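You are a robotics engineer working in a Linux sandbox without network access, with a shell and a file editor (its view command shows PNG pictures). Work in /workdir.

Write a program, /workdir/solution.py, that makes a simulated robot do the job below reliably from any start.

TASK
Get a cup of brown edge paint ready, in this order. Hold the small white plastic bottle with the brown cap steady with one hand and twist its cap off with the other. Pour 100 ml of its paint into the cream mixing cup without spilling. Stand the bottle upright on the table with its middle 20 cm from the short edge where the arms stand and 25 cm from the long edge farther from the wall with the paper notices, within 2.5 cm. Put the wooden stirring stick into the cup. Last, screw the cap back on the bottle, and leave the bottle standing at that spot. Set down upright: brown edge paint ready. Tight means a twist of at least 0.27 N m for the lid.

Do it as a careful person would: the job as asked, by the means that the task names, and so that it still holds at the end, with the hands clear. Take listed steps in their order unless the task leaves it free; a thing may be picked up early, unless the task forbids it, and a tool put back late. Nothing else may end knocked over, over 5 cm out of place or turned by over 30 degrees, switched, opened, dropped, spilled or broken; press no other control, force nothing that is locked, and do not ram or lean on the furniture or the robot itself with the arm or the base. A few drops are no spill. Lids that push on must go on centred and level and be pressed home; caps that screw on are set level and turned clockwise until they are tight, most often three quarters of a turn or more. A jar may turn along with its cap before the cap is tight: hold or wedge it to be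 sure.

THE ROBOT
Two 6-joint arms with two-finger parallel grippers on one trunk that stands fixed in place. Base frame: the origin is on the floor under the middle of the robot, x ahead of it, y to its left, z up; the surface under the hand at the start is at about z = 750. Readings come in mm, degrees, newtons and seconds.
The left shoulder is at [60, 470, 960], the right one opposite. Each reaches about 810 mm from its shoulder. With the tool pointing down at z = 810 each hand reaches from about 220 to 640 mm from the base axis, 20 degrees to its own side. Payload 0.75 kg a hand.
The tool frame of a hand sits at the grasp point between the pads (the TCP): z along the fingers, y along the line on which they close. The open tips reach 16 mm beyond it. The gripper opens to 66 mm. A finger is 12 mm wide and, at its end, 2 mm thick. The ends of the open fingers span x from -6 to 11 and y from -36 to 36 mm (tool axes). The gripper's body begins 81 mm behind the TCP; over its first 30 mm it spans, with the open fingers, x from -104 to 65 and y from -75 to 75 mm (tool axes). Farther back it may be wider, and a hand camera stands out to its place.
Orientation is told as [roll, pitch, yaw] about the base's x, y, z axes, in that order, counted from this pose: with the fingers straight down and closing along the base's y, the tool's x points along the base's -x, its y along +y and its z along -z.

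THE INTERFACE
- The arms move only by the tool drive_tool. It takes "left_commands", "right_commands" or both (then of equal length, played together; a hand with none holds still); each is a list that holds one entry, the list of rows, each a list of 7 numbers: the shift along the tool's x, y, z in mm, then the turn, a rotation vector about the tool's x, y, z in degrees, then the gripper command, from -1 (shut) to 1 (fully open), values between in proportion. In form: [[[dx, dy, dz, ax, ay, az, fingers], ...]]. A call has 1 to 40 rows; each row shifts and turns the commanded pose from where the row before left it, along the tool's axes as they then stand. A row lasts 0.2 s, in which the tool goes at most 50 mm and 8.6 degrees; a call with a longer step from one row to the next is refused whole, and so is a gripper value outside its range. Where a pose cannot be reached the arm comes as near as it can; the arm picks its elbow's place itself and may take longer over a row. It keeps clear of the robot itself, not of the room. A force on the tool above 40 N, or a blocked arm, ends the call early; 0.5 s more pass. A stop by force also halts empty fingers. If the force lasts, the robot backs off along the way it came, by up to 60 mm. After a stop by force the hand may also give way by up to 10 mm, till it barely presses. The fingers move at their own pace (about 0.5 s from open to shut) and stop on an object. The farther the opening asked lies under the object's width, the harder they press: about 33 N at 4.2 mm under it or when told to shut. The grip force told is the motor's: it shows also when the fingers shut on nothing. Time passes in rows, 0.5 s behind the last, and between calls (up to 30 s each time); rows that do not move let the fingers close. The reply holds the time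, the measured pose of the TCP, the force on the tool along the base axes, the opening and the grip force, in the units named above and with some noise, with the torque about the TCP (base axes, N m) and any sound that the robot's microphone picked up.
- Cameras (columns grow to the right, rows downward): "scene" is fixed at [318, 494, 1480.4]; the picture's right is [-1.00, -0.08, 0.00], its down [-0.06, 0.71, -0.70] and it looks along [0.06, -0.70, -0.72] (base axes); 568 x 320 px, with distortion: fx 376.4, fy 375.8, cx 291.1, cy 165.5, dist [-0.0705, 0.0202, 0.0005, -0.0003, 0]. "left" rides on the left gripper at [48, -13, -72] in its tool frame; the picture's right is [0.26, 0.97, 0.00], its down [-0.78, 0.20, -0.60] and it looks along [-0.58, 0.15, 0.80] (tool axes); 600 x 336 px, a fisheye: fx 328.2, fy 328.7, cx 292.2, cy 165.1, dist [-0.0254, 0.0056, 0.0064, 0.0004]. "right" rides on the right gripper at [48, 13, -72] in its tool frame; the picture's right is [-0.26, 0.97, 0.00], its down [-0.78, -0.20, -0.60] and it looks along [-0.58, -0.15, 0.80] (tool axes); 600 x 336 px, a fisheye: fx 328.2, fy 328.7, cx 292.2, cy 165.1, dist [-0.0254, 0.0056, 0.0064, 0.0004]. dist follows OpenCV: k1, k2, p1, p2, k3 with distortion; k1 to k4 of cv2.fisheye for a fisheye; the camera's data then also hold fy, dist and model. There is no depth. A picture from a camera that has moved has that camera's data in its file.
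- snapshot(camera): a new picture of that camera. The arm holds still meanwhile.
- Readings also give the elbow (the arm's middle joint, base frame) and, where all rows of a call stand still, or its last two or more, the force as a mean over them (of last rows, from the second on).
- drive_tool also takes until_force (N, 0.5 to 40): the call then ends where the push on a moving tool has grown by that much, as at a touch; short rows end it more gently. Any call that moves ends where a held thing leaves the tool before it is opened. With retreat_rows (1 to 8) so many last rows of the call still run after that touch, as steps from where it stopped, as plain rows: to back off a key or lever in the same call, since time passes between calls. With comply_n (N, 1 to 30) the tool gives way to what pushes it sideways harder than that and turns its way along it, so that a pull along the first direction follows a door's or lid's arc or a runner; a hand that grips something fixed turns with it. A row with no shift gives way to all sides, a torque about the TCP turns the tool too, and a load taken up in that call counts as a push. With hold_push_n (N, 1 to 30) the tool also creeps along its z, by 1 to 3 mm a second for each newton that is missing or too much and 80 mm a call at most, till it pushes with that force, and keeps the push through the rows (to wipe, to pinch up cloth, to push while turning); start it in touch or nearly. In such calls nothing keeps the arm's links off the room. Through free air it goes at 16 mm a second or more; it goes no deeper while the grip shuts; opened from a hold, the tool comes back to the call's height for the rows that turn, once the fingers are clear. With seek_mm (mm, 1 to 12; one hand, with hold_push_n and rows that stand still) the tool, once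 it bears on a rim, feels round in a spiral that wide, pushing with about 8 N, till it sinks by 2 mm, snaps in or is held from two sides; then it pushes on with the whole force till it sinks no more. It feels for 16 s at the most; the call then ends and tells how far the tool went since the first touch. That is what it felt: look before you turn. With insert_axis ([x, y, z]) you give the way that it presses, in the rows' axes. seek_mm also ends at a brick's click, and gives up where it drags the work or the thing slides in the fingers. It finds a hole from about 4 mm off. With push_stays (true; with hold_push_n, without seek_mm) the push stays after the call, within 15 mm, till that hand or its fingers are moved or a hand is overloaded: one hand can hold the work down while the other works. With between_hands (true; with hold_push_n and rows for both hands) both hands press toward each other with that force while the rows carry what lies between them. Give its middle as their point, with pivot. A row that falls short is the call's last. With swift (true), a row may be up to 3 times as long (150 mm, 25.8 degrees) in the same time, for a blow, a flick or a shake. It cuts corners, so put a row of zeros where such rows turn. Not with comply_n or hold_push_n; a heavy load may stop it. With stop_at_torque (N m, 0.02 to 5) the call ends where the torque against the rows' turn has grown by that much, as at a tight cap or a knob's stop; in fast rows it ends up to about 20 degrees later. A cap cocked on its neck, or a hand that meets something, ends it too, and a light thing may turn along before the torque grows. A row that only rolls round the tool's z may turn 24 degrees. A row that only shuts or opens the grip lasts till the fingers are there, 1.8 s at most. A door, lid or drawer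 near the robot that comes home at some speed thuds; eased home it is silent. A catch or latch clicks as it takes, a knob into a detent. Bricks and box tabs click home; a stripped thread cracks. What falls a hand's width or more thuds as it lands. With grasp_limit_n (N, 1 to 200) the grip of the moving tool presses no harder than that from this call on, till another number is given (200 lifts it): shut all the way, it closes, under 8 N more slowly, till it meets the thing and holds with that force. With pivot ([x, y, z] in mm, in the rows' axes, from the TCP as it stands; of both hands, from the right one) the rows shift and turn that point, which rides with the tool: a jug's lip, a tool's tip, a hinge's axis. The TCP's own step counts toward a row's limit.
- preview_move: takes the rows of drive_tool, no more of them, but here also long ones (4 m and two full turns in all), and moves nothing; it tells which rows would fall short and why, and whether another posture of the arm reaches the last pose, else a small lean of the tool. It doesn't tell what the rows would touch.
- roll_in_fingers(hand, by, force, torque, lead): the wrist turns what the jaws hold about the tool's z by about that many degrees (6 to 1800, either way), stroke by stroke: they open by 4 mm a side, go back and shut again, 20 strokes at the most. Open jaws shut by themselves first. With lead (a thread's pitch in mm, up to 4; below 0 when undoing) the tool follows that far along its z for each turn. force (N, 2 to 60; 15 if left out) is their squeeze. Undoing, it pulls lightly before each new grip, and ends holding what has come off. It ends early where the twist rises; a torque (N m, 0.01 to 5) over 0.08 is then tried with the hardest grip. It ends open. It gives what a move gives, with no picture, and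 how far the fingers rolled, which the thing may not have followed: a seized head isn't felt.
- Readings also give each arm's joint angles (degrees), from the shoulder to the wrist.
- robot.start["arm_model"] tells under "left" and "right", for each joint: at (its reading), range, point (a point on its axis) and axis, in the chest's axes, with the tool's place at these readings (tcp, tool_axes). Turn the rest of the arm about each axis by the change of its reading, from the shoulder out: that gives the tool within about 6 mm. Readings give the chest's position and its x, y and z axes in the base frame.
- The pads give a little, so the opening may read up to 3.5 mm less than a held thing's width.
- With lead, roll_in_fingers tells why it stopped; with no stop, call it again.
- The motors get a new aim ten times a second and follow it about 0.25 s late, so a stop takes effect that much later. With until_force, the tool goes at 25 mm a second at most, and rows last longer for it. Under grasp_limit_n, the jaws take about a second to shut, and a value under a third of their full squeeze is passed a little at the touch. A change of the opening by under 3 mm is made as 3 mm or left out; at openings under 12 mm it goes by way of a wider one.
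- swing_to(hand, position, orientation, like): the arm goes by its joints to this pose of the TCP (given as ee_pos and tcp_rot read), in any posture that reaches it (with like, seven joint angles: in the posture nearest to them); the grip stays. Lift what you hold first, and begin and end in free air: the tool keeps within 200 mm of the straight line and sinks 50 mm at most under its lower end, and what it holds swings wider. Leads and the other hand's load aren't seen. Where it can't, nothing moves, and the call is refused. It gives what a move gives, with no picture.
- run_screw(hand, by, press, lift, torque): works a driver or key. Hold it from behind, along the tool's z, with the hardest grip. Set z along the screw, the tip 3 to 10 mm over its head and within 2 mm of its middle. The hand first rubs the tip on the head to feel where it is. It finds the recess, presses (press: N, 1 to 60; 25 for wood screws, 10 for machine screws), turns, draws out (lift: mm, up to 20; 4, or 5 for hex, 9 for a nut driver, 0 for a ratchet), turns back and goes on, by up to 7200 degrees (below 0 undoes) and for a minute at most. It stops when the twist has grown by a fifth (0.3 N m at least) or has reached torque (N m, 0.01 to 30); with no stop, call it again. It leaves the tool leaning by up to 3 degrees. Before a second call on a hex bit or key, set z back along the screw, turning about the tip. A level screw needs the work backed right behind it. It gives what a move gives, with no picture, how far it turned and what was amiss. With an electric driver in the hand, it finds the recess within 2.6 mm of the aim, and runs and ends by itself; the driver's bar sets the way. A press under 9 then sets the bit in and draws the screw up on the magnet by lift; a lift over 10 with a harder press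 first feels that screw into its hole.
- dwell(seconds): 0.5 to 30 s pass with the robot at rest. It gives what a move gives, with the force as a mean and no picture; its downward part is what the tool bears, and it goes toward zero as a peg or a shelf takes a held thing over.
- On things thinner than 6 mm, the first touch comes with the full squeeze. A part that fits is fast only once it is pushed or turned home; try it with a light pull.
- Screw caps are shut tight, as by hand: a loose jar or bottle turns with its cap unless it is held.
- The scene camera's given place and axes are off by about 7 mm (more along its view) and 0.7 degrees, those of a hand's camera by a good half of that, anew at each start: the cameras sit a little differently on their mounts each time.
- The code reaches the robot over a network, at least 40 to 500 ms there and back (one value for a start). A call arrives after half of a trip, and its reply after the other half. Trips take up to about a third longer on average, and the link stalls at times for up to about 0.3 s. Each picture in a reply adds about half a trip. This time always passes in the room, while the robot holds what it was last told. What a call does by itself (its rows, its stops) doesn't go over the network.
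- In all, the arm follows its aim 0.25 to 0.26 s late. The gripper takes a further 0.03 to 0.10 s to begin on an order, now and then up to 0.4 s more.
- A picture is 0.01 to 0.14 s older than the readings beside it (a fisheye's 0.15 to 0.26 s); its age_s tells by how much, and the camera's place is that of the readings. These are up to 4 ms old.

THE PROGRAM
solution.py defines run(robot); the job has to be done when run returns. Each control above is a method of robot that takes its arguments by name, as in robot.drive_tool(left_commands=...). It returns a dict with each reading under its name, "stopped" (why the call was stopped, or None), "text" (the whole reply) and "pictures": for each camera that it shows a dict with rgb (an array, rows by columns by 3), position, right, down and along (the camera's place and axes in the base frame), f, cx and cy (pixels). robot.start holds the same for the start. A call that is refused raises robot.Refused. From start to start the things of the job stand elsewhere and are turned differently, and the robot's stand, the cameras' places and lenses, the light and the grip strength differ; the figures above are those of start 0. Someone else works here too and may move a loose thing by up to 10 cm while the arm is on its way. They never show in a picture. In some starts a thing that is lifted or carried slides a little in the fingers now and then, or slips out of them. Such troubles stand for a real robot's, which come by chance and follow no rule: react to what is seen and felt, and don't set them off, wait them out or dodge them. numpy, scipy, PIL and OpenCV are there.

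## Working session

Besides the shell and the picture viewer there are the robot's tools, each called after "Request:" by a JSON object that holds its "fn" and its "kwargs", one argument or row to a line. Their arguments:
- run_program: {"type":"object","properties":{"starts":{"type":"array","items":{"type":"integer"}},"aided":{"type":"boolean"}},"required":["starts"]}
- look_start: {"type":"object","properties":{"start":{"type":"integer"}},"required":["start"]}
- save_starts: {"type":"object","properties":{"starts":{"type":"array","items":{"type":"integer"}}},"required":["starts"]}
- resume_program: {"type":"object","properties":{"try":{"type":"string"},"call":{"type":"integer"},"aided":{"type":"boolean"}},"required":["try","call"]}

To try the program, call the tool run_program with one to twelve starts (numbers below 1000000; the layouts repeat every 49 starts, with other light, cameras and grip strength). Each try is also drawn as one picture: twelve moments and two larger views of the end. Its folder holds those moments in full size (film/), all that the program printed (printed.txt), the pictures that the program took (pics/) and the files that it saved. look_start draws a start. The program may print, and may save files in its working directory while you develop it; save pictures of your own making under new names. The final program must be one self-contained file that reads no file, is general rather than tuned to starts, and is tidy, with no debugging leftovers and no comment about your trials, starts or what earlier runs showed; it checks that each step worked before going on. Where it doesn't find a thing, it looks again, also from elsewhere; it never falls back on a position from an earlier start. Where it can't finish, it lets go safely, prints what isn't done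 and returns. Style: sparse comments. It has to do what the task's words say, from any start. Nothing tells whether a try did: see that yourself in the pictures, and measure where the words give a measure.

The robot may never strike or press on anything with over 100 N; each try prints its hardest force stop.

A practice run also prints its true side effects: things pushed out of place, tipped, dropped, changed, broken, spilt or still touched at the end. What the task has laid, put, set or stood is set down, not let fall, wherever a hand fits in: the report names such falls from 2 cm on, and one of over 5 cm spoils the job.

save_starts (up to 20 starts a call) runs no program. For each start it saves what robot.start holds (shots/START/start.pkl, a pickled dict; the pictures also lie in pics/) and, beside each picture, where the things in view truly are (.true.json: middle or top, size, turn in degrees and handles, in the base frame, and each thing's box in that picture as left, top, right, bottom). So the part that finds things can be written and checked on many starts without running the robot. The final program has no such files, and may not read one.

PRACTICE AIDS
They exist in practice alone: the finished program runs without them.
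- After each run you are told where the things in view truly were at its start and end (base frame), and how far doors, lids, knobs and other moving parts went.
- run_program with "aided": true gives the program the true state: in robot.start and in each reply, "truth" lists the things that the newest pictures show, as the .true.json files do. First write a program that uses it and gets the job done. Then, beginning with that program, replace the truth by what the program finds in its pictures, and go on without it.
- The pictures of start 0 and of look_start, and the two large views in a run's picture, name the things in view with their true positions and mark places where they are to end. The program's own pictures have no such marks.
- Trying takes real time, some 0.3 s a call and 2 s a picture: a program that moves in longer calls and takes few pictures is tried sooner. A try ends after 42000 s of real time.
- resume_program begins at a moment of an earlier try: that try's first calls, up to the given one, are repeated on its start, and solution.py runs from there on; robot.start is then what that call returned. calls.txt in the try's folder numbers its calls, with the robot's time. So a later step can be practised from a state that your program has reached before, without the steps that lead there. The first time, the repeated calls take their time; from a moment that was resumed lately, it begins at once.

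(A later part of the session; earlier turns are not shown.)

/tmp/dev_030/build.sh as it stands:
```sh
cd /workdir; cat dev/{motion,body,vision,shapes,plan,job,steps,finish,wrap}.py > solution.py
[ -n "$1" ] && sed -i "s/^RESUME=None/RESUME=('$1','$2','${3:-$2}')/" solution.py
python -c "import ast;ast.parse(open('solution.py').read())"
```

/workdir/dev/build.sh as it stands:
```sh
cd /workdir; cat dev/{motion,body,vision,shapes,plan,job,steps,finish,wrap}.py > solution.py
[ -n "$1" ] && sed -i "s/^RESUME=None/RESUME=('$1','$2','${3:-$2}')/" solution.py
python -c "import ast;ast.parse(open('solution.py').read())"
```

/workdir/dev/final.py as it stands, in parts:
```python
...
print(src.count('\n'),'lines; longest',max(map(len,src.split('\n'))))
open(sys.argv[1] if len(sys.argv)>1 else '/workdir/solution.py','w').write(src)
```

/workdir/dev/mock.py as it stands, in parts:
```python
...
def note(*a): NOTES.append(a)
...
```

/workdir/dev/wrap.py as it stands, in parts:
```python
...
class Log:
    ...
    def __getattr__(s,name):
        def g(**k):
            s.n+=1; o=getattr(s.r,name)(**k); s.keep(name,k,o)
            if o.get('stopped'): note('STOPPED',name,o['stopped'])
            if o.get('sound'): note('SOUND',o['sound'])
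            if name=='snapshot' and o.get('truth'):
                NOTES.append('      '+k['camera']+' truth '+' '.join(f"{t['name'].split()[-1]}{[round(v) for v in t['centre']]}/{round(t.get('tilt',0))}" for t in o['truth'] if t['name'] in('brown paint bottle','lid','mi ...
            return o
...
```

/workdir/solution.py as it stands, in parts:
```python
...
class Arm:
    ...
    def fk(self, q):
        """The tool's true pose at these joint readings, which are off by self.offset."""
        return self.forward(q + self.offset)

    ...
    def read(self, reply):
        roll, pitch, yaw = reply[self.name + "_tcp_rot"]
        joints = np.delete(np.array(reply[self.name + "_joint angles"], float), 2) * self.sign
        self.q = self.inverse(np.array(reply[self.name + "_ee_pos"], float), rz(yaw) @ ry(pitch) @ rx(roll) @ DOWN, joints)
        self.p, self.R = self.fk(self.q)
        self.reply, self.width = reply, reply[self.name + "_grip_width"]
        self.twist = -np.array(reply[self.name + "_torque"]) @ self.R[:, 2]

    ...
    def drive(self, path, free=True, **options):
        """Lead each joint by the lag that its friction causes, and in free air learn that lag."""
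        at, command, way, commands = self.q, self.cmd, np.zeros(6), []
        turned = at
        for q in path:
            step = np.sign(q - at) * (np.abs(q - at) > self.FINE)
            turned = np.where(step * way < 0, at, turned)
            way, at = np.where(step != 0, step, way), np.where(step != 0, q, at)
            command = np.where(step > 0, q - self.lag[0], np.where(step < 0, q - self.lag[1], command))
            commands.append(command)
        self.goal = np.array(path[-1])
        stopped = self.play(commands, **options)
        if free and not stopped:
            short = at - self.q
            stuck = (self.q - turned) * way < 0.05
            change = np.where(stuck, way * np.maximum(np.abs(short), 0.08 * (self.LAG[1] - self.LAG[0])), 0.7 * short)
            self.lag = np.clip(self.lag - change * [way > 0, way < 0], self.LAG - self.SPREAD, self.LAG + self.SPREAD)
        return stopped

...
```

View /workdir/view/a.png

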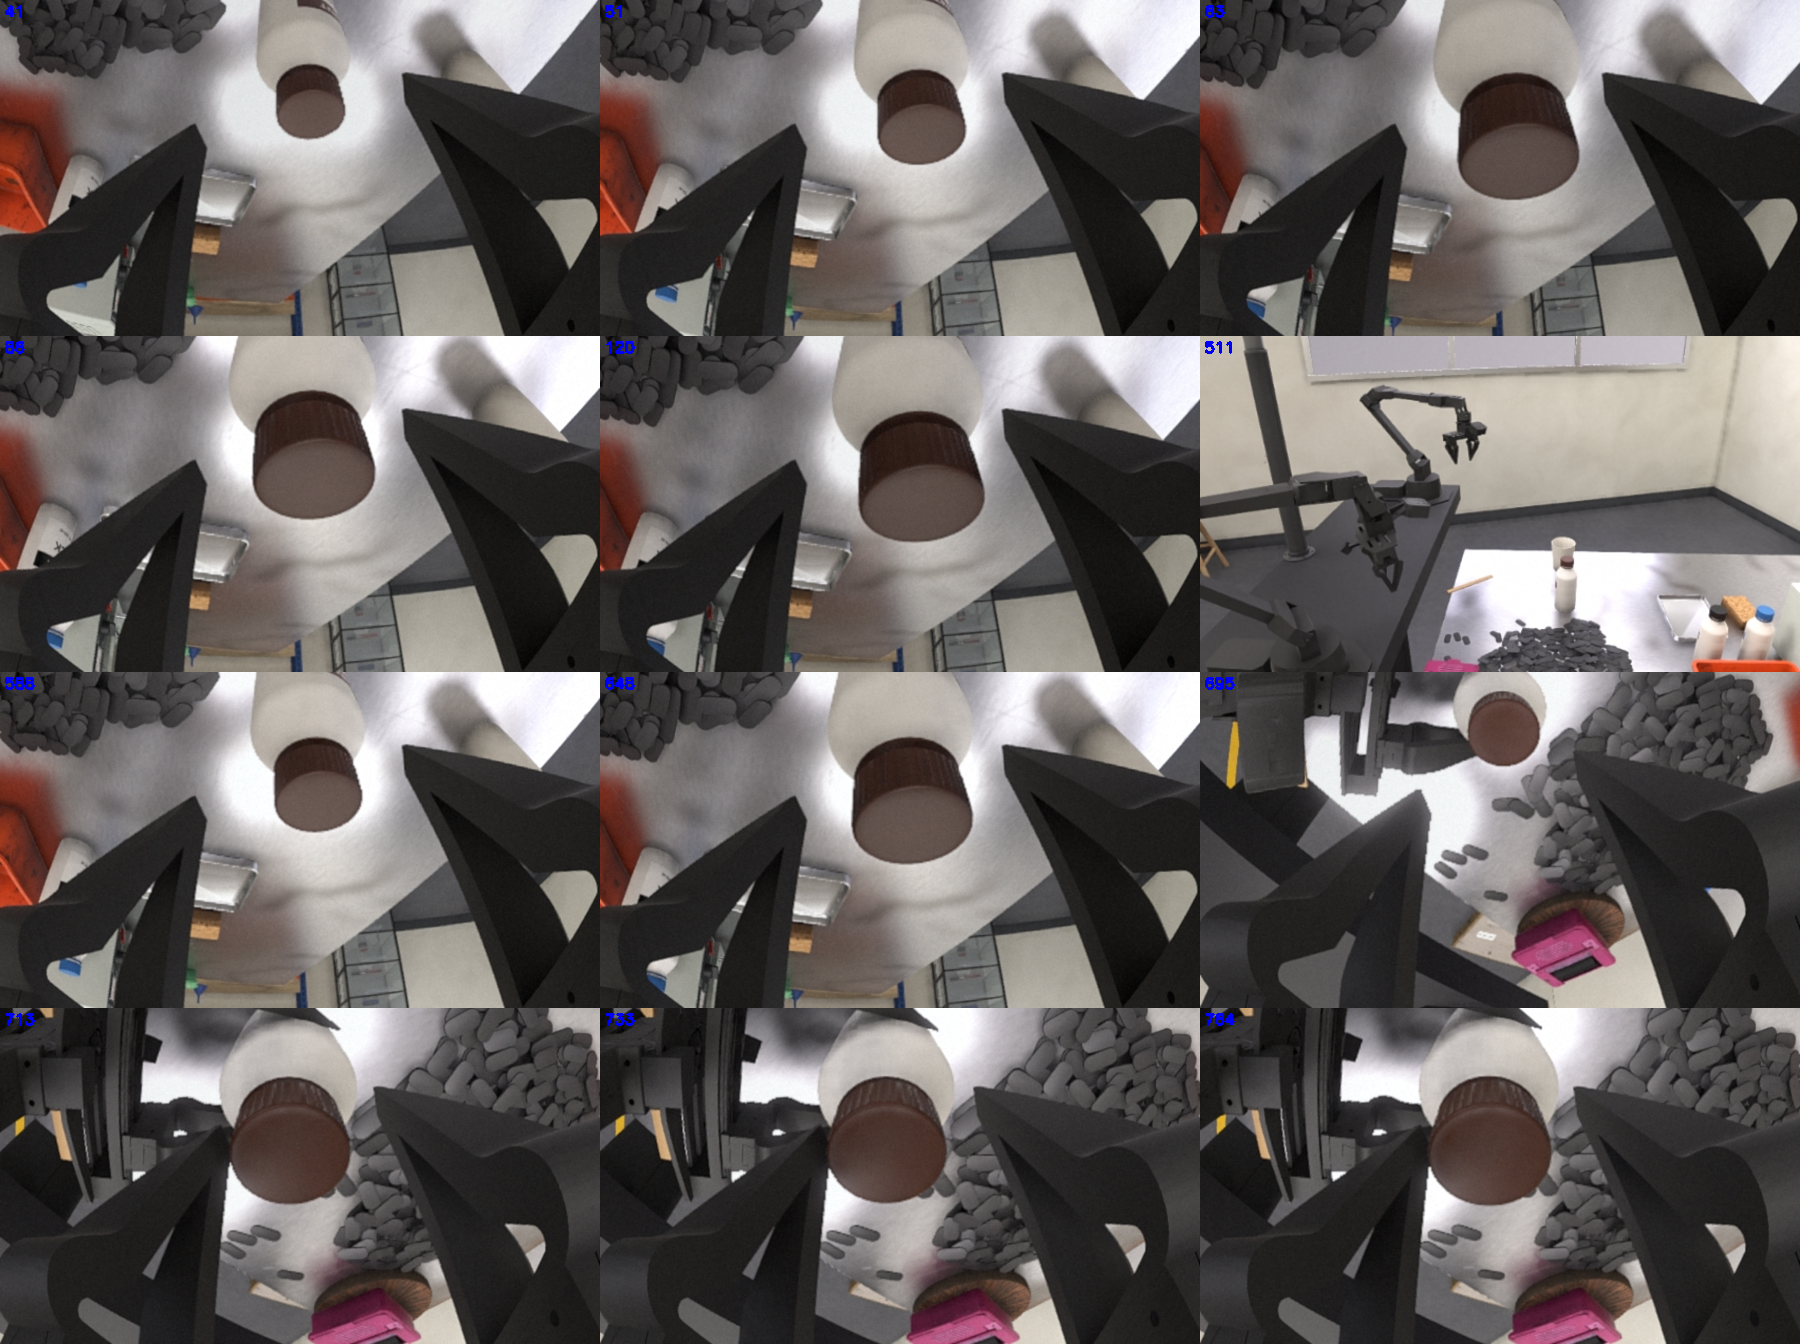

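```bash
cd /workdir; bash dev/build.sh
python - <<'E'
s=open('/workdir/solution.py').read()
s=s.replace("            s.n+=1; o=getattr","            if s.n>170: raise SystemError('enough')\n            s.n+=1; o=getattr")
s=s.replace("""            self.lag = np.clip(self.lag - change""","""            note("drv", self.name, "short", short, "cmd-q", self.cmd - self.q, "way", way, "err", self.fk(self.goal)[0] - self.p)
            self.lag = np.clip(self.lag - change""")
open('/workdir/solution.py','w').write(s)
E
```

```text
(no output)
```

Request:
{"fn": "run_program", "kwargs": {
  "starts": [39220],
  "aided": true
}}

```text
start 39220: the program ran to its end; ended at 217 s after 171 calls; force stops 0; side effects: none; picture: runs/060_start39220/film.png
truly, at the start (base frame, mm): brown paint bottle middle [565.0, -102.0, 824.0], turned -149.0 degrees; mixing cup middle [570.0, 101.0, 795.0], turned 57.0 degrees; steel table top [880.0, -170.0, 750.0], turned -90.0 degrees; stirring stick middle [299.0, -2.0, 752.0], turned 38.0 degrees; pink box roller middle [308.0, -474.0, 794.0], turned to 0.0 degrees (shut 0.0, open 360.0); lid middle [565.0, -102.0, 893.0], turned -149.0 degrees; edge paint box middle [310.0, -444.0, 788.0], turned -95.0 degrees; round bamboo stand middle [324.0, -448.0, 759.0], turned -90.0 degrees; pink paint box flap middle [314.0, -402.0, 807.0], turned to -0.0 degrees (shut 0.0, open 115.0)
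truly, at the end (base frame, mm): brown paint bottle middle [565.0, -102.0, 824.0], turned -149.0 degrees; mixing cup middle [570.0, 101.0, 795.0], turned 57.0 degrees; steel table top [880.0, -170.0, 750.0], turned -90.0 degrees; stirring stick middle [299.0, -2.0, 752.0], turned 38.0 degrees; lid middle [565.0, -102.0, 893.0], turned -149.0 degrees; leather tab middle [589.0, -173.0, 758.0], turned -51.0 degrees; leather tab middle [572.0, -187.0, 756.0], turned -4.0 degrees; leather tab middle [577.0, -179.0, 755.0], turned 25.0 degrees; leather tab middle [522.0, -210.0, 758.0], turned -68.0 degrees; leather tab middle [544.0, -202.0, 754.0], turned 14.0 degrees; leather tab middle [588.0, -175.0, 754.0], turned -52.0 degrees; leather tab middle [511.0, -210.0, 756.0], turned 33.0 degrees; leather tab middle [547.0, -202.0, 751.0], turned 32.0 degrees; leather tab middle [512.0, -206.0, 752.0], turned 7.0 degrees; leather tab middle [592.0, -199.0, 759.0], turned 30.0 degrees; leather tab middle [604.0, -163.0, 752.0], turned -19.0 degrees
truly, parts that move: pink box roller turns from 0 (shut) to 360 (open) degrees: 0 at the start, 0 to 0 on the way, 0 at the end; pink paint box flap turns from 0 (shut) to 115 (open) degrees: -0 at the start, -0 to -0 on the way, -0 at the end
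survey 0; make_room 26; uncap 26; uncap: enough
uncap: enough
uncap: enough
uncap: enough
give_up 171; give_up: enough
give_up: enough
give_up: enough
give_up: enough
Not done: twist the cap off
Not done: pour 100 ml into the cup
Not done: stand the bottle at its spot
Not done: put the stick into the cup
Not done: screw the cap back on
Not done: leave the bottle at its spot
```

```bash
cd /workdir; cp dev/final_057.py.txt solution.py; grep -v "truth\|learn" runs/060_start39220/notes.txt | awk '/===== uncap/{on=1} on' | sed 's/  */ /g' | cut -c1-250 | head -90
```

```text
#26 69s ===== uncap
#28 71s plan the cap 24 gap 40 [36. 52. 38. 0. 77. 2.]
#29 75s drv right short [ 0.18 0.28 -0.89 0.56 0.39 -0.16] cmd-q [ 0.08 0.16 -1.74 1.11 0.39 0.32] way [ 1. 1. -1. 1. -1. 1.] err [-0.57 4.75 2.41]
#30 75s sight right [564.42 -97.66 898.09] [ 0.67 -0.05] 0.87 tool [-31.98 4.64 64.55] dq [ 0.9 -0.3 0.9 -0.4 -2.4 -2.3]
#31 78s drv right short [-0.18 0.15 -0.92 0.69 0.4 -0.34] cmd-q [-0.16 0.23 -1.77 1.24 0.51 -0.02] way [ 1. 1. -1. 1. 1. 0.] err [1.22 0.94 3.57]
#32 79s drv right short [ 0.01 0.19 -0.98 0.55 0.53 0.25] cmd-q [-0.39 0.38 -1.83 1.1 0.98 -0.24] way [-1. 1. -1. 1. 1. -1.] err [0.18 2.55 3.47]
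#33 80s drv right short [ 0.02 -0.09 -1.01 0.48 0.54 -0.4 ] cmd-q [-0.37 0.29 -1.86 1.03 0.99 -0.04] way [ 0. 1. -1. 1. 1. 1.] err [0.38 2.66 6.6 ]
#34 81s drv right short [ 0.02 -0.14 -0.69 0.6 0.38 -0.02] cmd-q [-0.35 -1.04 -1.54 1.15 0.83 -0.34] way [ 0. -1. -1. 1. 1. -1.] err [-0.43 2.84 5.39]
#35 82s drv right short [-0.04 -0.22 -0.05 0.6 -0.09 0.01] cmd-q [-0.14 -1.29 -0.9 1.15 0.36 -0.33] way [ 1. -1. -1. 1. 1. 0.] err [-0.44 1.61 2.68]
#36 83s drv right short [-0.01 -0.17 0.35 0.6 -0.4 -0. ] cmd-q [-0.15 -1.46 -0.55 1.15 -0.04 -0.33] way [ 0. -1. 0. 1. 0. 0.] err [-0.35 1.6 0.38]
#36 83s cap [ 545.7 -111.49 927.5 ] [ 0.35 -1.6 -0.38] [35.58 44.65 46.99 -0.21 75.56 2.28] [ 0.05 0.17 -0.3 -0.6 0.49 0.02] [-0.15 -1.46 -0.55 1.15 -0.04 -0.33] [[ 0.1 -0.31 -0.24 -0.55 -0.39 -0.09]
 [ 0.39 1.46 0.85 -0.05 0. 0.33]]
#38 84s sight right [564.58 -97.1 898.12] [-0.06 -0.25] 0.9 tool [-16.5 4.46 32.53] dq [ 0.9 -0.2 0.8 -0.4 -2.4 -2.3]
#39 86s drv right short [ 0. -0.83 0.47 0.68 -0.39 0.04] cmd-q [-0.23 -0.52 -0.38 1.23 -0. -0.02] way [ 0. 1. -1. 1. 1. 0.] err [-1.35 1.88 6.41]
#40 87s drv right short [ 0.01 -0.8 -0.26 0.58 -0.02 -0.07] cmd-q [-0.22 -2.26 -0.02 1.13 -0.02 -0.09] way [ 0. -1. 1. 1. -1. 0.] err [ 0.25 2.82 10.26]
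#41 88s drv right short [ 0.01 -0.67 -0.25 0.59 0.17 0.01] cmd-q [-0.2 -2.93 -0.77 1.14 0.15 -0.07] way [ 0. -1. -1. 1. 0. 0.] err [-0.44 2.51 8.73]
#42 89s drv right short [ 0.01 -0.25 0.26 0.51 -0.33 0.03] cmd-q [-0.2 -2.95 -0.51 1.06 -0.19 -0.04] way [ 0. -1. -1. 1. 0. 0.] err [-1.25 1.69 1.27]
#43 90s drv right short [-0.02 0.04 -0.18 0.51 0.15 -0.03] cmd-q [-0.22 -2.66 -0.03 1.06 -0.03 -0.07] way [ 0. -1. 1. 1. 0. 0.] err [-0.54 1.9 0.68]
#44 91s drv right short [ 0.02 -0.05 0.1 0.51 -0.12 0.02] cmd-q [-0.2 -2.71 -0.5 1.06 -0.16 -0.05] way [ 0. 0. -1. 1. 0. 0.] err [-1.05 1.79 -0.34]
#45 92s drv right short [-0. -0.06 0.19 0.51 -0.13 -0. ] cmd-q [-0.2 -2.77 -0.31 1.06 -0.29 -0.05] way [0. 0. 0. 1. 0. 0.] err [-1.16 1.69 -0.74]
#46 93s drv right short [-0.01 0.1 -0.39 0.51 0.11 -0.02] cmd-q [-0.22 -2.57 -0.24 1.06 0.1 -0.07] way [ 0. -1. 1. 1. -1. 0.] err [-0.44 2.01 1.18]
#46 93s cap [563.12 -98.17 899.88] [ 0.44 -2.01 -1.18] [35.56 52.34 37.97 -0.11 76.68 2.22] [-0.01 -0.1 0.39 -0.51 -0.11 -0.09] [-0.22 -2.57 -0.24 1.06 0.1 -0.07] [[ 0.1 0.27 -0.15 -0.55 -0.11 -0.09]
 [ 0.39 2.6 0.52 -0.05 0. 0.33]]
#48 94s sight right [564.88 -96.81 897.78] [-0.19 -0.32] 0.7 tool [-4.82 3.88 -0.8 ] dq [ 0.9 -0.2 0.8 -0.4 -2.4 -2.3]
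#49 96s drv right short [ 0.02 0.16 -0.56 0.99 0.24 0.04] cmd-q [-0.22 -0.11 -1.08 1.54 0.36 -0.01] way [ 0. 1. -1. 1. 1. 0.] err [-1.6 3.61 0.8 ]
#50 97s drv right short [-0.01 0.06 -0.33 0.65 0.08 0. ] cmd-q [-0.23 -0.03 -1.18 1.2 0.44 0.09] way [ 0. 1. -1. 1. 1. 1.] err [-0.89 2.53 1.22]
#51 98s drv right short [ 0.01 -0.12 -0.35 0.64 0.04 0.01] cmd-q [-0.22 -0.16 -1.2 1.19 0.48 0.1 ] way [ 0. 0. -1. 1. 0. 0.] err [-0.89 2.63 2.63]
#52 99s drv right short [ 0. 0.07 -0.5 0.67 0.18 -0.1 ] cmd-q [-0.22 -0.08 -1.35 1.22 0.66 -0. ] way [ 0. 0. -1. 1. 0. 0.] err [-1.09 2.63 2.62]
#53 100s drv right short [ 0.01 -0.01 -0.48 0.66 0.29 0.01] cmd-q [-0.21 -0.09 -1.33 1.21 0.71 0.01] way [ 0. 0. -1. 1. 1. 0.] err [-1.19 2.73 2.62]
#54 101s drv right short [ 0.09 0.01 -0.51 0.58 0.32 -0.05] cmd-q [-0.01 -0.09 -1.36 1.13 0.77 -0.04] way [ 1. 0. -1. 1. 1. 0.] err [-1.19 2.73 2.72]
#55 102s drv right short [ 0.07 0.01 -0.53 0.61 0.33 -0.13] cmd-q [ 0.05 -0.08 -1.38 1.16 0.78 -0.16] way [ 1. 0. -1. 1. 1. 0.] err [-1.09 2.63 2.72]
#56 103s drv right short [ 0.02 -0.02 -0.53 0.57 0.35 -0.09] cmd-q [ 0.08 -0.1 -1.38 1.12 0.8 -0.42] way [ 1. 0. -1. 1. 1. -1.] err [-0.78 2.14 2.92]
#56 103s cap [563.43 -97.88 899.54] [ 0.78 -2.14 -2.92] [35.55 52.6 37.88 -0.16 76.52 2.43] [-0.02 -0. 0.53 -0.57 -0.35 0.09] [ 0.08 -0.1 -1.38 1.12 0.8 -0.42] [[-0.08 0.05 -0.15 -0.55 -0.45 -0.09]
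 [ 0.39 2.6 0.85 -0.05 0. 0.39]]
#58 104s sight right [565.1 -96.74 898.69] [ 0.44 -0.29] 0.71 tool [-4.29 3.19 -3.07] dq [ 0.9 -0.1 0.7 -0.5 -2.3 -2.4]
#59 106s drv right short [ 0.06 -0.03 -0.91 0.76 0.46 0.11] cmd-q [-0.34 -1.34 -1.76 1.31 0.91 0.05] way [-1. 0. -1. 1. 1. 0.] err [-1. 3.19 5.24]
#60 106s drv right short [-0.05 -0.05 -0.8 0.68 0.55 -0.08] cmd-q [ 0.03 -1.39 -1.65 1.23 1. -0.03] way [ 1. 0. -1. 1. 1. 0.] err [-0.28 1.99 5.14]
#61 108s drv right short [-0.02 -0.01 -0.75 0.68 0.52 -0.02] cmd-q [ 0.01 -1.4 -1.6 1.23 0.97 -0.05] way [ 0. 0. -1. 1. 1. 0.] err [-0.18 1.79 5.04]
#62 108s drv right short [ 0.02 -0.12 -0.05 0.67 -0.05 0.1 ] cmd-q [-0.33 -2.72 -0.9 1.22 0.4 0.05] way [-1. -1. -1. 1. 1. 0.] err [-1.12 2.27 1.63]
#63 109s drv right short [ 0.02 0.24 -0.46 0.67 0.29 0.02] cmd-q [-0.31 -2.46 -1.35 1.22 0.7 0.07] way [ 0. -1. 0. 1. 0. 0.] err [-1.11 2.57 0.21]
#64 110s drv right short [-0.02 -0.29 0.14 0.73 -0.17 -0.32] cmd-q [-0.32 -0.34 -0.71 1.28 0.25 -0.26] way [ 0. 1. -1. 1. 1. 0.] err [-1.33 2.46 2.44]
#65 112s drv right short [ 0.05 -0.35 0.09 0.49 -0.28 0.1 ] cmd-q [-0.27 -2.88 0.24 1.04 -0.03 -0.16] way [ 0. -1. 1. 1. 0. 0.] err [-0.24 2.99 3.69]
#66 112s drv right short [-0.09 -0.2 -0.46 0.49 -0.03 0.03] cmd-q [-0.04 -2.9 -0.23 1.04 -0.03 -0.13] way [ 1. -1. 0. 1. -1. 0.] err [0.9 1.5 4.48]
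#66 112s cap [563.64 -97.82 900.45] [-0.9 -1.5 -4.48] [35.65 52.79 37.49 -0.04 77.11 2.4 ] [ 0.09 0.2 0.38 -0.49 0.03 0.05] [-0.04 -2.9 -0.23 1.04 -0.03 -0.13] [[ 0.02 0.26 -0.21 -0.55 -0.3 -0.09]
 [ 0.34 2.7 0.75 -0.05 0.02 0.39]]
#68 114s sight right [565.29 -97.06 897.9 ] [ 0.31 -0.27] 0.69 tool [-3.67 1.55 -0.75] dq [ 0.9 -0.1 0.6 -0.5 -2.3 -2.4]
#69 115s drv right short [-0.14 -0.29 0.1 0.95 -0.27 -0.27] cmd-q [-0.48 -2.99 -0.05 1.5 -0.29 -0.35] way [-1. -1. 0. 1. -1. 0.] err [-0.1 1.99 3.16]
#70 116s drv right short [-0.07 -0.16 -0.21 0.91 -0.09 -0.1 ] cmd-q [-0.47 -2.86 -0.26 1.46 -0.38 -0.49] way [-1. -1. 0. 1. -1. -1.] err [-0.5 2.5 2.85]
#71 117s drv right short [ 0. -0.22 0.12 0.71 0.28 0.12] cmd-q [-0.4 -2.92 -0.63 1.26 -0.11 -0.37] way [-1. -1. -1. 1. 0. 0.] err [-2.09 1.48 1.5 ]
#72 118s drv right short [ 0.04 0.02 -0.88 0.69 0.35 0.04] cmd-q [-0.36 -2.68 -0.67 1.24 0.25 -0.33] way [ 0. -1. 1. 1. 0. 0.] err [-0.69 2.93 4.64]
#73 119s drv right short [-0.01 0.12 -0.32 0.7 0.06 -0.01] cmd-q [-0.37 -2.56 -0.99 1.25 0.36 -0.34] way [ 0. 0. -1. 1. 1. 0.] err [-1.01 2.61 0.32]
#74 120s drv right short [ 0.1 0.07 -0.17 0.57 -0.08 0.12] cmd-q [-0.27 -0.18 -1.02 1.12 0.28 -0.21] way [ 0. 1. -1. 1. 0. 0.] err [-1.52 3.01 0.23]
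#75 121s drv right short [ 0. 0.12 -0.3 0.55 0.09 0.08] cmd-q [-0.01 -0.09 -1.15 1.1 0.38 -0.14] way [ 1. 1. -1. 1. 0. 0.] err [-0.6 1.91 0.53]
#76 122s drv right short [-0.12 -0.09 -0.04 0.76 -0.06 -0.21] cmd-q [-0.14 -0.12 -0.89 1.31 0.32 -0.12] way [ 0. 1. -1. 1. 0. 1.] err [-0.58 1.09 1.22]
#76 122s cap [563.83 -98.14 899.67] [ 0.58 -1.09 -1.22] [35.64 52.66 37.35 -0.28 76.89 2.54] [ 0.12 0.09 0.04 -0.76 -0.02 0.21] [-0.14 -0.12 -0.89 1.31 0.32 -0.12] [[ 0.02 0.09 -0.15 -0.55 -0.34 0.05]
 [ 0.4 2.68 0.85 -0.05 0.35 0.46]]
#78 123s sight right [565.03 -96.82 897.9 ] [-0.02 -0.3 ] 0.74 tool [-2.05 3.66 0.42] dq [ 0.9 -0.1 0.7 -0.5 -2.3 -2.4]
#79 125s drv right short [-0.1 0.03 -0.44 1.19 0.37 -0.18] cmd-q [-0.27 -2.65 -1.29 1.74 0.47 -0.42] way [ 0. -1. -1. 1. 0. 0.] err [-1.52 1.92 1.88]
#80 126s drv right short [-0.14 0.04 -0.02 0.88 -0.09 -0.23] cmd-q [-0.54 -2.61 -0.87 1.43 0.25 -0.69] way [-1. 0. -1. 1. 1. -1.] err [-0.64 1.33 -0.6 ]
#81 126s drv right short [-0.01 0.01 -0.02 0.64 0.21 0.44] cmd-q [-0.41 -2.6 -0.88 1.19 0.46 -0.11] way [-1. 0. 0. 1. 0. -1.] err [-1.54 1.44 -0.81]
#82 128s drv right short [ 0.06 0.03 -0.38 0.65 0.03 0.3 ] cmd-q [-0.35 -0.06 -1.26 1.2 0.49 0.25] way [0. 1. 0. 1. 0. 1.] err [-0.96 2.76 2.03]
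#83 128s drv right short [ 0.05 0.01 -0.42 0.62 -0. 0.01] cmd-q [ 0.04 -0.05 -1.27 1.17 0.49 0.17] way [ 1. 0. -1. 1. 0. 1.] err [-0.85 2.66 1.93]
#84 129s drv right short [-0.04 -0.06 -0.27 0.64 -0.09 -0.09] cmd-q [-0. -0.11 -1.12 1.19 0.4 0.08] way [ 1. 0. -1. 1. 0. 0.] err [-0.44 1.86 1.73]
#85 130s drv right short [-0. -0.02 -0.22 0.62 -0.02 0.1 ] cmd-q [-0. -0.13 -1.07 1.17 0.38 0.18] way [ 0. 0. -1. 1. 0. 0.] err [-0.44 1.76 1.73]
#86 131s drv right short [-0.01 -0.02 -0.17 0.62 -0.02 -0.01] cmd-q [-0.01 -0.16 -1.02 1.17 0.35 0.17] way [ 0. 0. -1. 1. 0. 0.] err [-0.44 1.65 1.73]
#86 131s cap [563.57 -97.89 899.66] [ 0.44 -1.65 -1.73] [35.6 52.61 37.52 -0.14 76.86 2.37] [ 0.05 0.06 0.17 -0.62 -0.01 -0.02] [-0.01 -0.16 -1.02 1.17 0.35 0.17] [[-0.01 0.07 -0.15 -0.55 -0.28 -0.17]
 [ 0.4 2.66 0.85 -0.05 0.35 0.24]]
#88 132s sight right [565.31 -97. 897.85] [ 0.17 -0.21] 0.75 tool [-2.35 2.93 1.19] dq [ 0.9 -0.1 0.7 -0.5 -2.3 -2.4]
#89 134s drv right short [ 0.08 -0.03 -0.07 0.75 0.2 -0.06] cmd-q [-0.32 -1.42 -0.92 1.3 0.02 -0.1 ] way [-1. 0. -1. 1. 0. 0.] err [-2.04 2.72 1.03]
#90 135s drv right short [ 0.04 0.08 -0.06 0.67 0.08 -0.02] cmd-q [ 0.05 -1.34 -0.98 1.22 0.1 -0.12] way [1. 0. 0. 1. 0. 0.] err [-1.72 2.02 0.43]
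#91 136s drv right short [-0.02 -0.11 0.16 0.67 -0.18 -0.02] cmd-q [ 0.03 -1.45 -0.69 1.22 -0.07 -0.14] way [ 0. 0. -1. 1. 0. 0.] err [-1.83 1.71 0.02]
#92 137s drv right short [-0.06 0.04 -0.68 0.65 0.41 0.04] cmd-q [-0.03 -2.62 -0.53 1.2 0.33 -0.09] way [ 0. -1. 1. 1. 0. 0.] err [-0.3 1.95 3.36]
#93 138s drv right short [-0.03 -0.1 0.11 0.66 -0.18 -0.03] cmd-q [-0.06 -2.73 -0.62 1.21 0.1 -0.13] way [ 0. 0. -1. 1. 1. 0.] err [-0.62 1.32 0.15]
#94 139s drv right short [ 0.01 0.23 -0.56 0.53 0.25 0.11] cmd-q [-0.33 -2.5 -0.41 1.08 0.35 -0.02] way [-1. 0. 1. 1. 0. 0.] err [0.07 2.45 1.57]
#95 140s drv right short [ 0.09 0.02 -0.23 0.45 -0.09 -0.09] cmd-q [-0.24 -0.05 -0.89 1. 0.26 -0.1 ] way [ 0. 1. -1. 1. 0. 0.] err [-0.94 2.65 1.16]
#96 140s drv right short [-0.01 -0.42 0.18 0.45 -0.19 -0.02] cmd-q [ 0.04 -0.47 -0.64 1. 0.07 -0.12] way [ 1. 0. -1. 1. 0. 0.] err [-0.43 1.44 3.38]
#96 140s cap [563.86 -98.08 899.61] [ 0.43 -1.44 -3.38] [35.53 52.99 37.08 0.04 77.11 2.46] [ 0.01 0.39 -0.18 -0.45 0.21 0.08] [ 0.04 -0.47 -0.64 1. 0.07 -0.12] [[-0.04 0.06 -0.15 -0.55 -0.15 -0.17]
 [ 0.34 2.64 0.69 -0.05 0.35 0.24]]
#98 142s sight right [565. -96.98 897.79] [ 0.14 -0.17] 0.77 tool [-2.98 3.05 -2.34] dq [ 0.9 -0.1 0.7 -0.5 -2.3 -2.4]
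#99 144s drv right short [-0.22 0.12 -0.96 0.4 1.15 -0.17] cmd-q [-0.18 -2.52 -0.81 1.2 0.8 -0. ] way [ 1. -1. 1. 0. -1. 1.] err [ 0.14 -0.76 3.6 ]
#99 144s plan the cap 20 gap 40 [36. 53. 37. 0. 77. 2.]
#100 146s drv right short [-0.08 0.27 -1.27 0.8 0.78 -0.21] cmd-q [-0.41 -2.28 -1.12 1.35 0.93 -0.45] way [-1. -1. 1. 1. 1. -1.] err [-0.08 2.26 4.17]
#101 146s sight right [565.31 -97.28 897.65] [0.55 0.01] 0.89 tool [-30.37 2.06 63.19] dq [ 0.9 -0.1 0.6 -0.5 -2.4 -2.5]
#102 148s drv right short [ 0. 0.22 -0.84 0.72 0.05 0.04] cmd-q [-0.39 0.16 -1.53 1.27 0.5 -0.34] way [-1. 1. -1. 1. 1. -1.] err [0.38 3.42 2.68]
#103 149s drv right short [ 0.09 -0.06 -0.39 0.62 -0.06 0.12] cmd-q [-0.3 0.03 -1.24 1.17 0.44 -0.23] way [ 0. 1. -1. 1. 0. 0.] err [-0.92 3.1 2.97]
#104 150s drv right short [ 0.1 -0.08 -0.33 0.63 0.12 0. ] cmd-q [-0. -0.05 -1.18 1.18 0.57 -0.22] way [ 1. 0. -1. 1. 0. 0.] err [-1.42 2.8 3.36]
#105 151s drv right short [-0.05 -0.26 0.46 0.59 -0.46 0.16] cmd-q [-0.06 -2.62 -0.39 1.14 -0.01 -0.06] way [ 1. -1. -1. 1. 1. 0.] err [-0.82 1.18 0.26]
#106 152s drv right short [-0.09 -0.24 0.23 0.65 -0.14 0.06] cmd-q [-0.48 -2.86 0.38 1.2 -0.14 0.11] way [-1. -1. 1. 1. -1. 1.] err [-0.9 0.88 1.25]
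#107 153s drv right short [-0.04 -0.13 -0.09 0.58 0.11 -0.13] cmd-q [-0.44 -2.83 0.22 1.13 -0.03 -0.02] way [-1. -1. 1. 1. 0. 0.] err [-0.5 1.49 1.96]
#108 154s drv right short [ 0.01 -0.11 0. 0.58 -0.02 0.01] cmd-q [-0.43 -2.81 0.22 1.13 -0.05 -0.01] way [ 0. -1. 0. 1. 0. 0.] err [-0.51 1.6 1.76]
```

```bash
cd /workdir; ls; ls dev; wc -l dev/{motion,body,vision,shapes,plan,job,steps,finish,wrap}.py; ls runs | tail -30
```

```text
dev
pics
runs
shots
solution.py
start0
view
an1.py
base.py
body.py
build.sh
cal1.py
cal2.py
d1.py
d2.py
ed.py
env.py
final.py
final_035.py.txt
final_038.py.txt
final_046.py.txt
final_050.py.txt
final_057.py.txt
fing.py
finish.py
head.py
job.py
jumps.py
lib.py
logw.py
lst.py
m0.txt
m1.txt
m2.py
m2.txt
mock.py
mockall.sh
mos.py
motion.py
notes.py
old
ov.py
plan.py
pm.py
pr.sh
q1.py
q10.py
q11.py
q12.py
q13.py
q14.py
q15.py
q16.py
q17.py
q18.py
q19.py
q2.py
q20.py
q21.py
q22.py
q23.py
q24.py
q25.py
q26.py
q27.py
q28.py
q29.py
q3.py
q30.py
q31.py
q32.py
q4.py
q5.py
q6.py
q7.py
q8.py
q9.py
shapes.py
steps.py
t1.py
t2.py
t3.py
t4.py
t5.py
t6.py
t7.py
t8.py
t9.py
tries.sh
vision.py
wrap.py
x3.py
x4.py
x5.py
x6.py
x7.py
   307 dev/motion.py
    45 dev/body.py
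   163 dev/vision.py
   370 dev/shapes.py
   104 dev/plan.py
   314 dev/job.py
   524 dev/steps.py
   427 dev/finish.py
    45 dev/wrap.py
  2299 total
051_start34325
051_start34328
051_start34333
051_start34338
051_start34340
051_start34342
051_start34344
052_start34324
053_start34324
054_start34325
055_start34325
056_start24536
056_start34324
056_start4925
056_start9814
057_start39200
057_start39201
057_start39202
057_start39203
057_start39207
057_start39208
057_start39217
057_start39218
057_start39220
057_start39223
057_start39224
057_start39226
058_start39208
059_start39208
060_start39220
```

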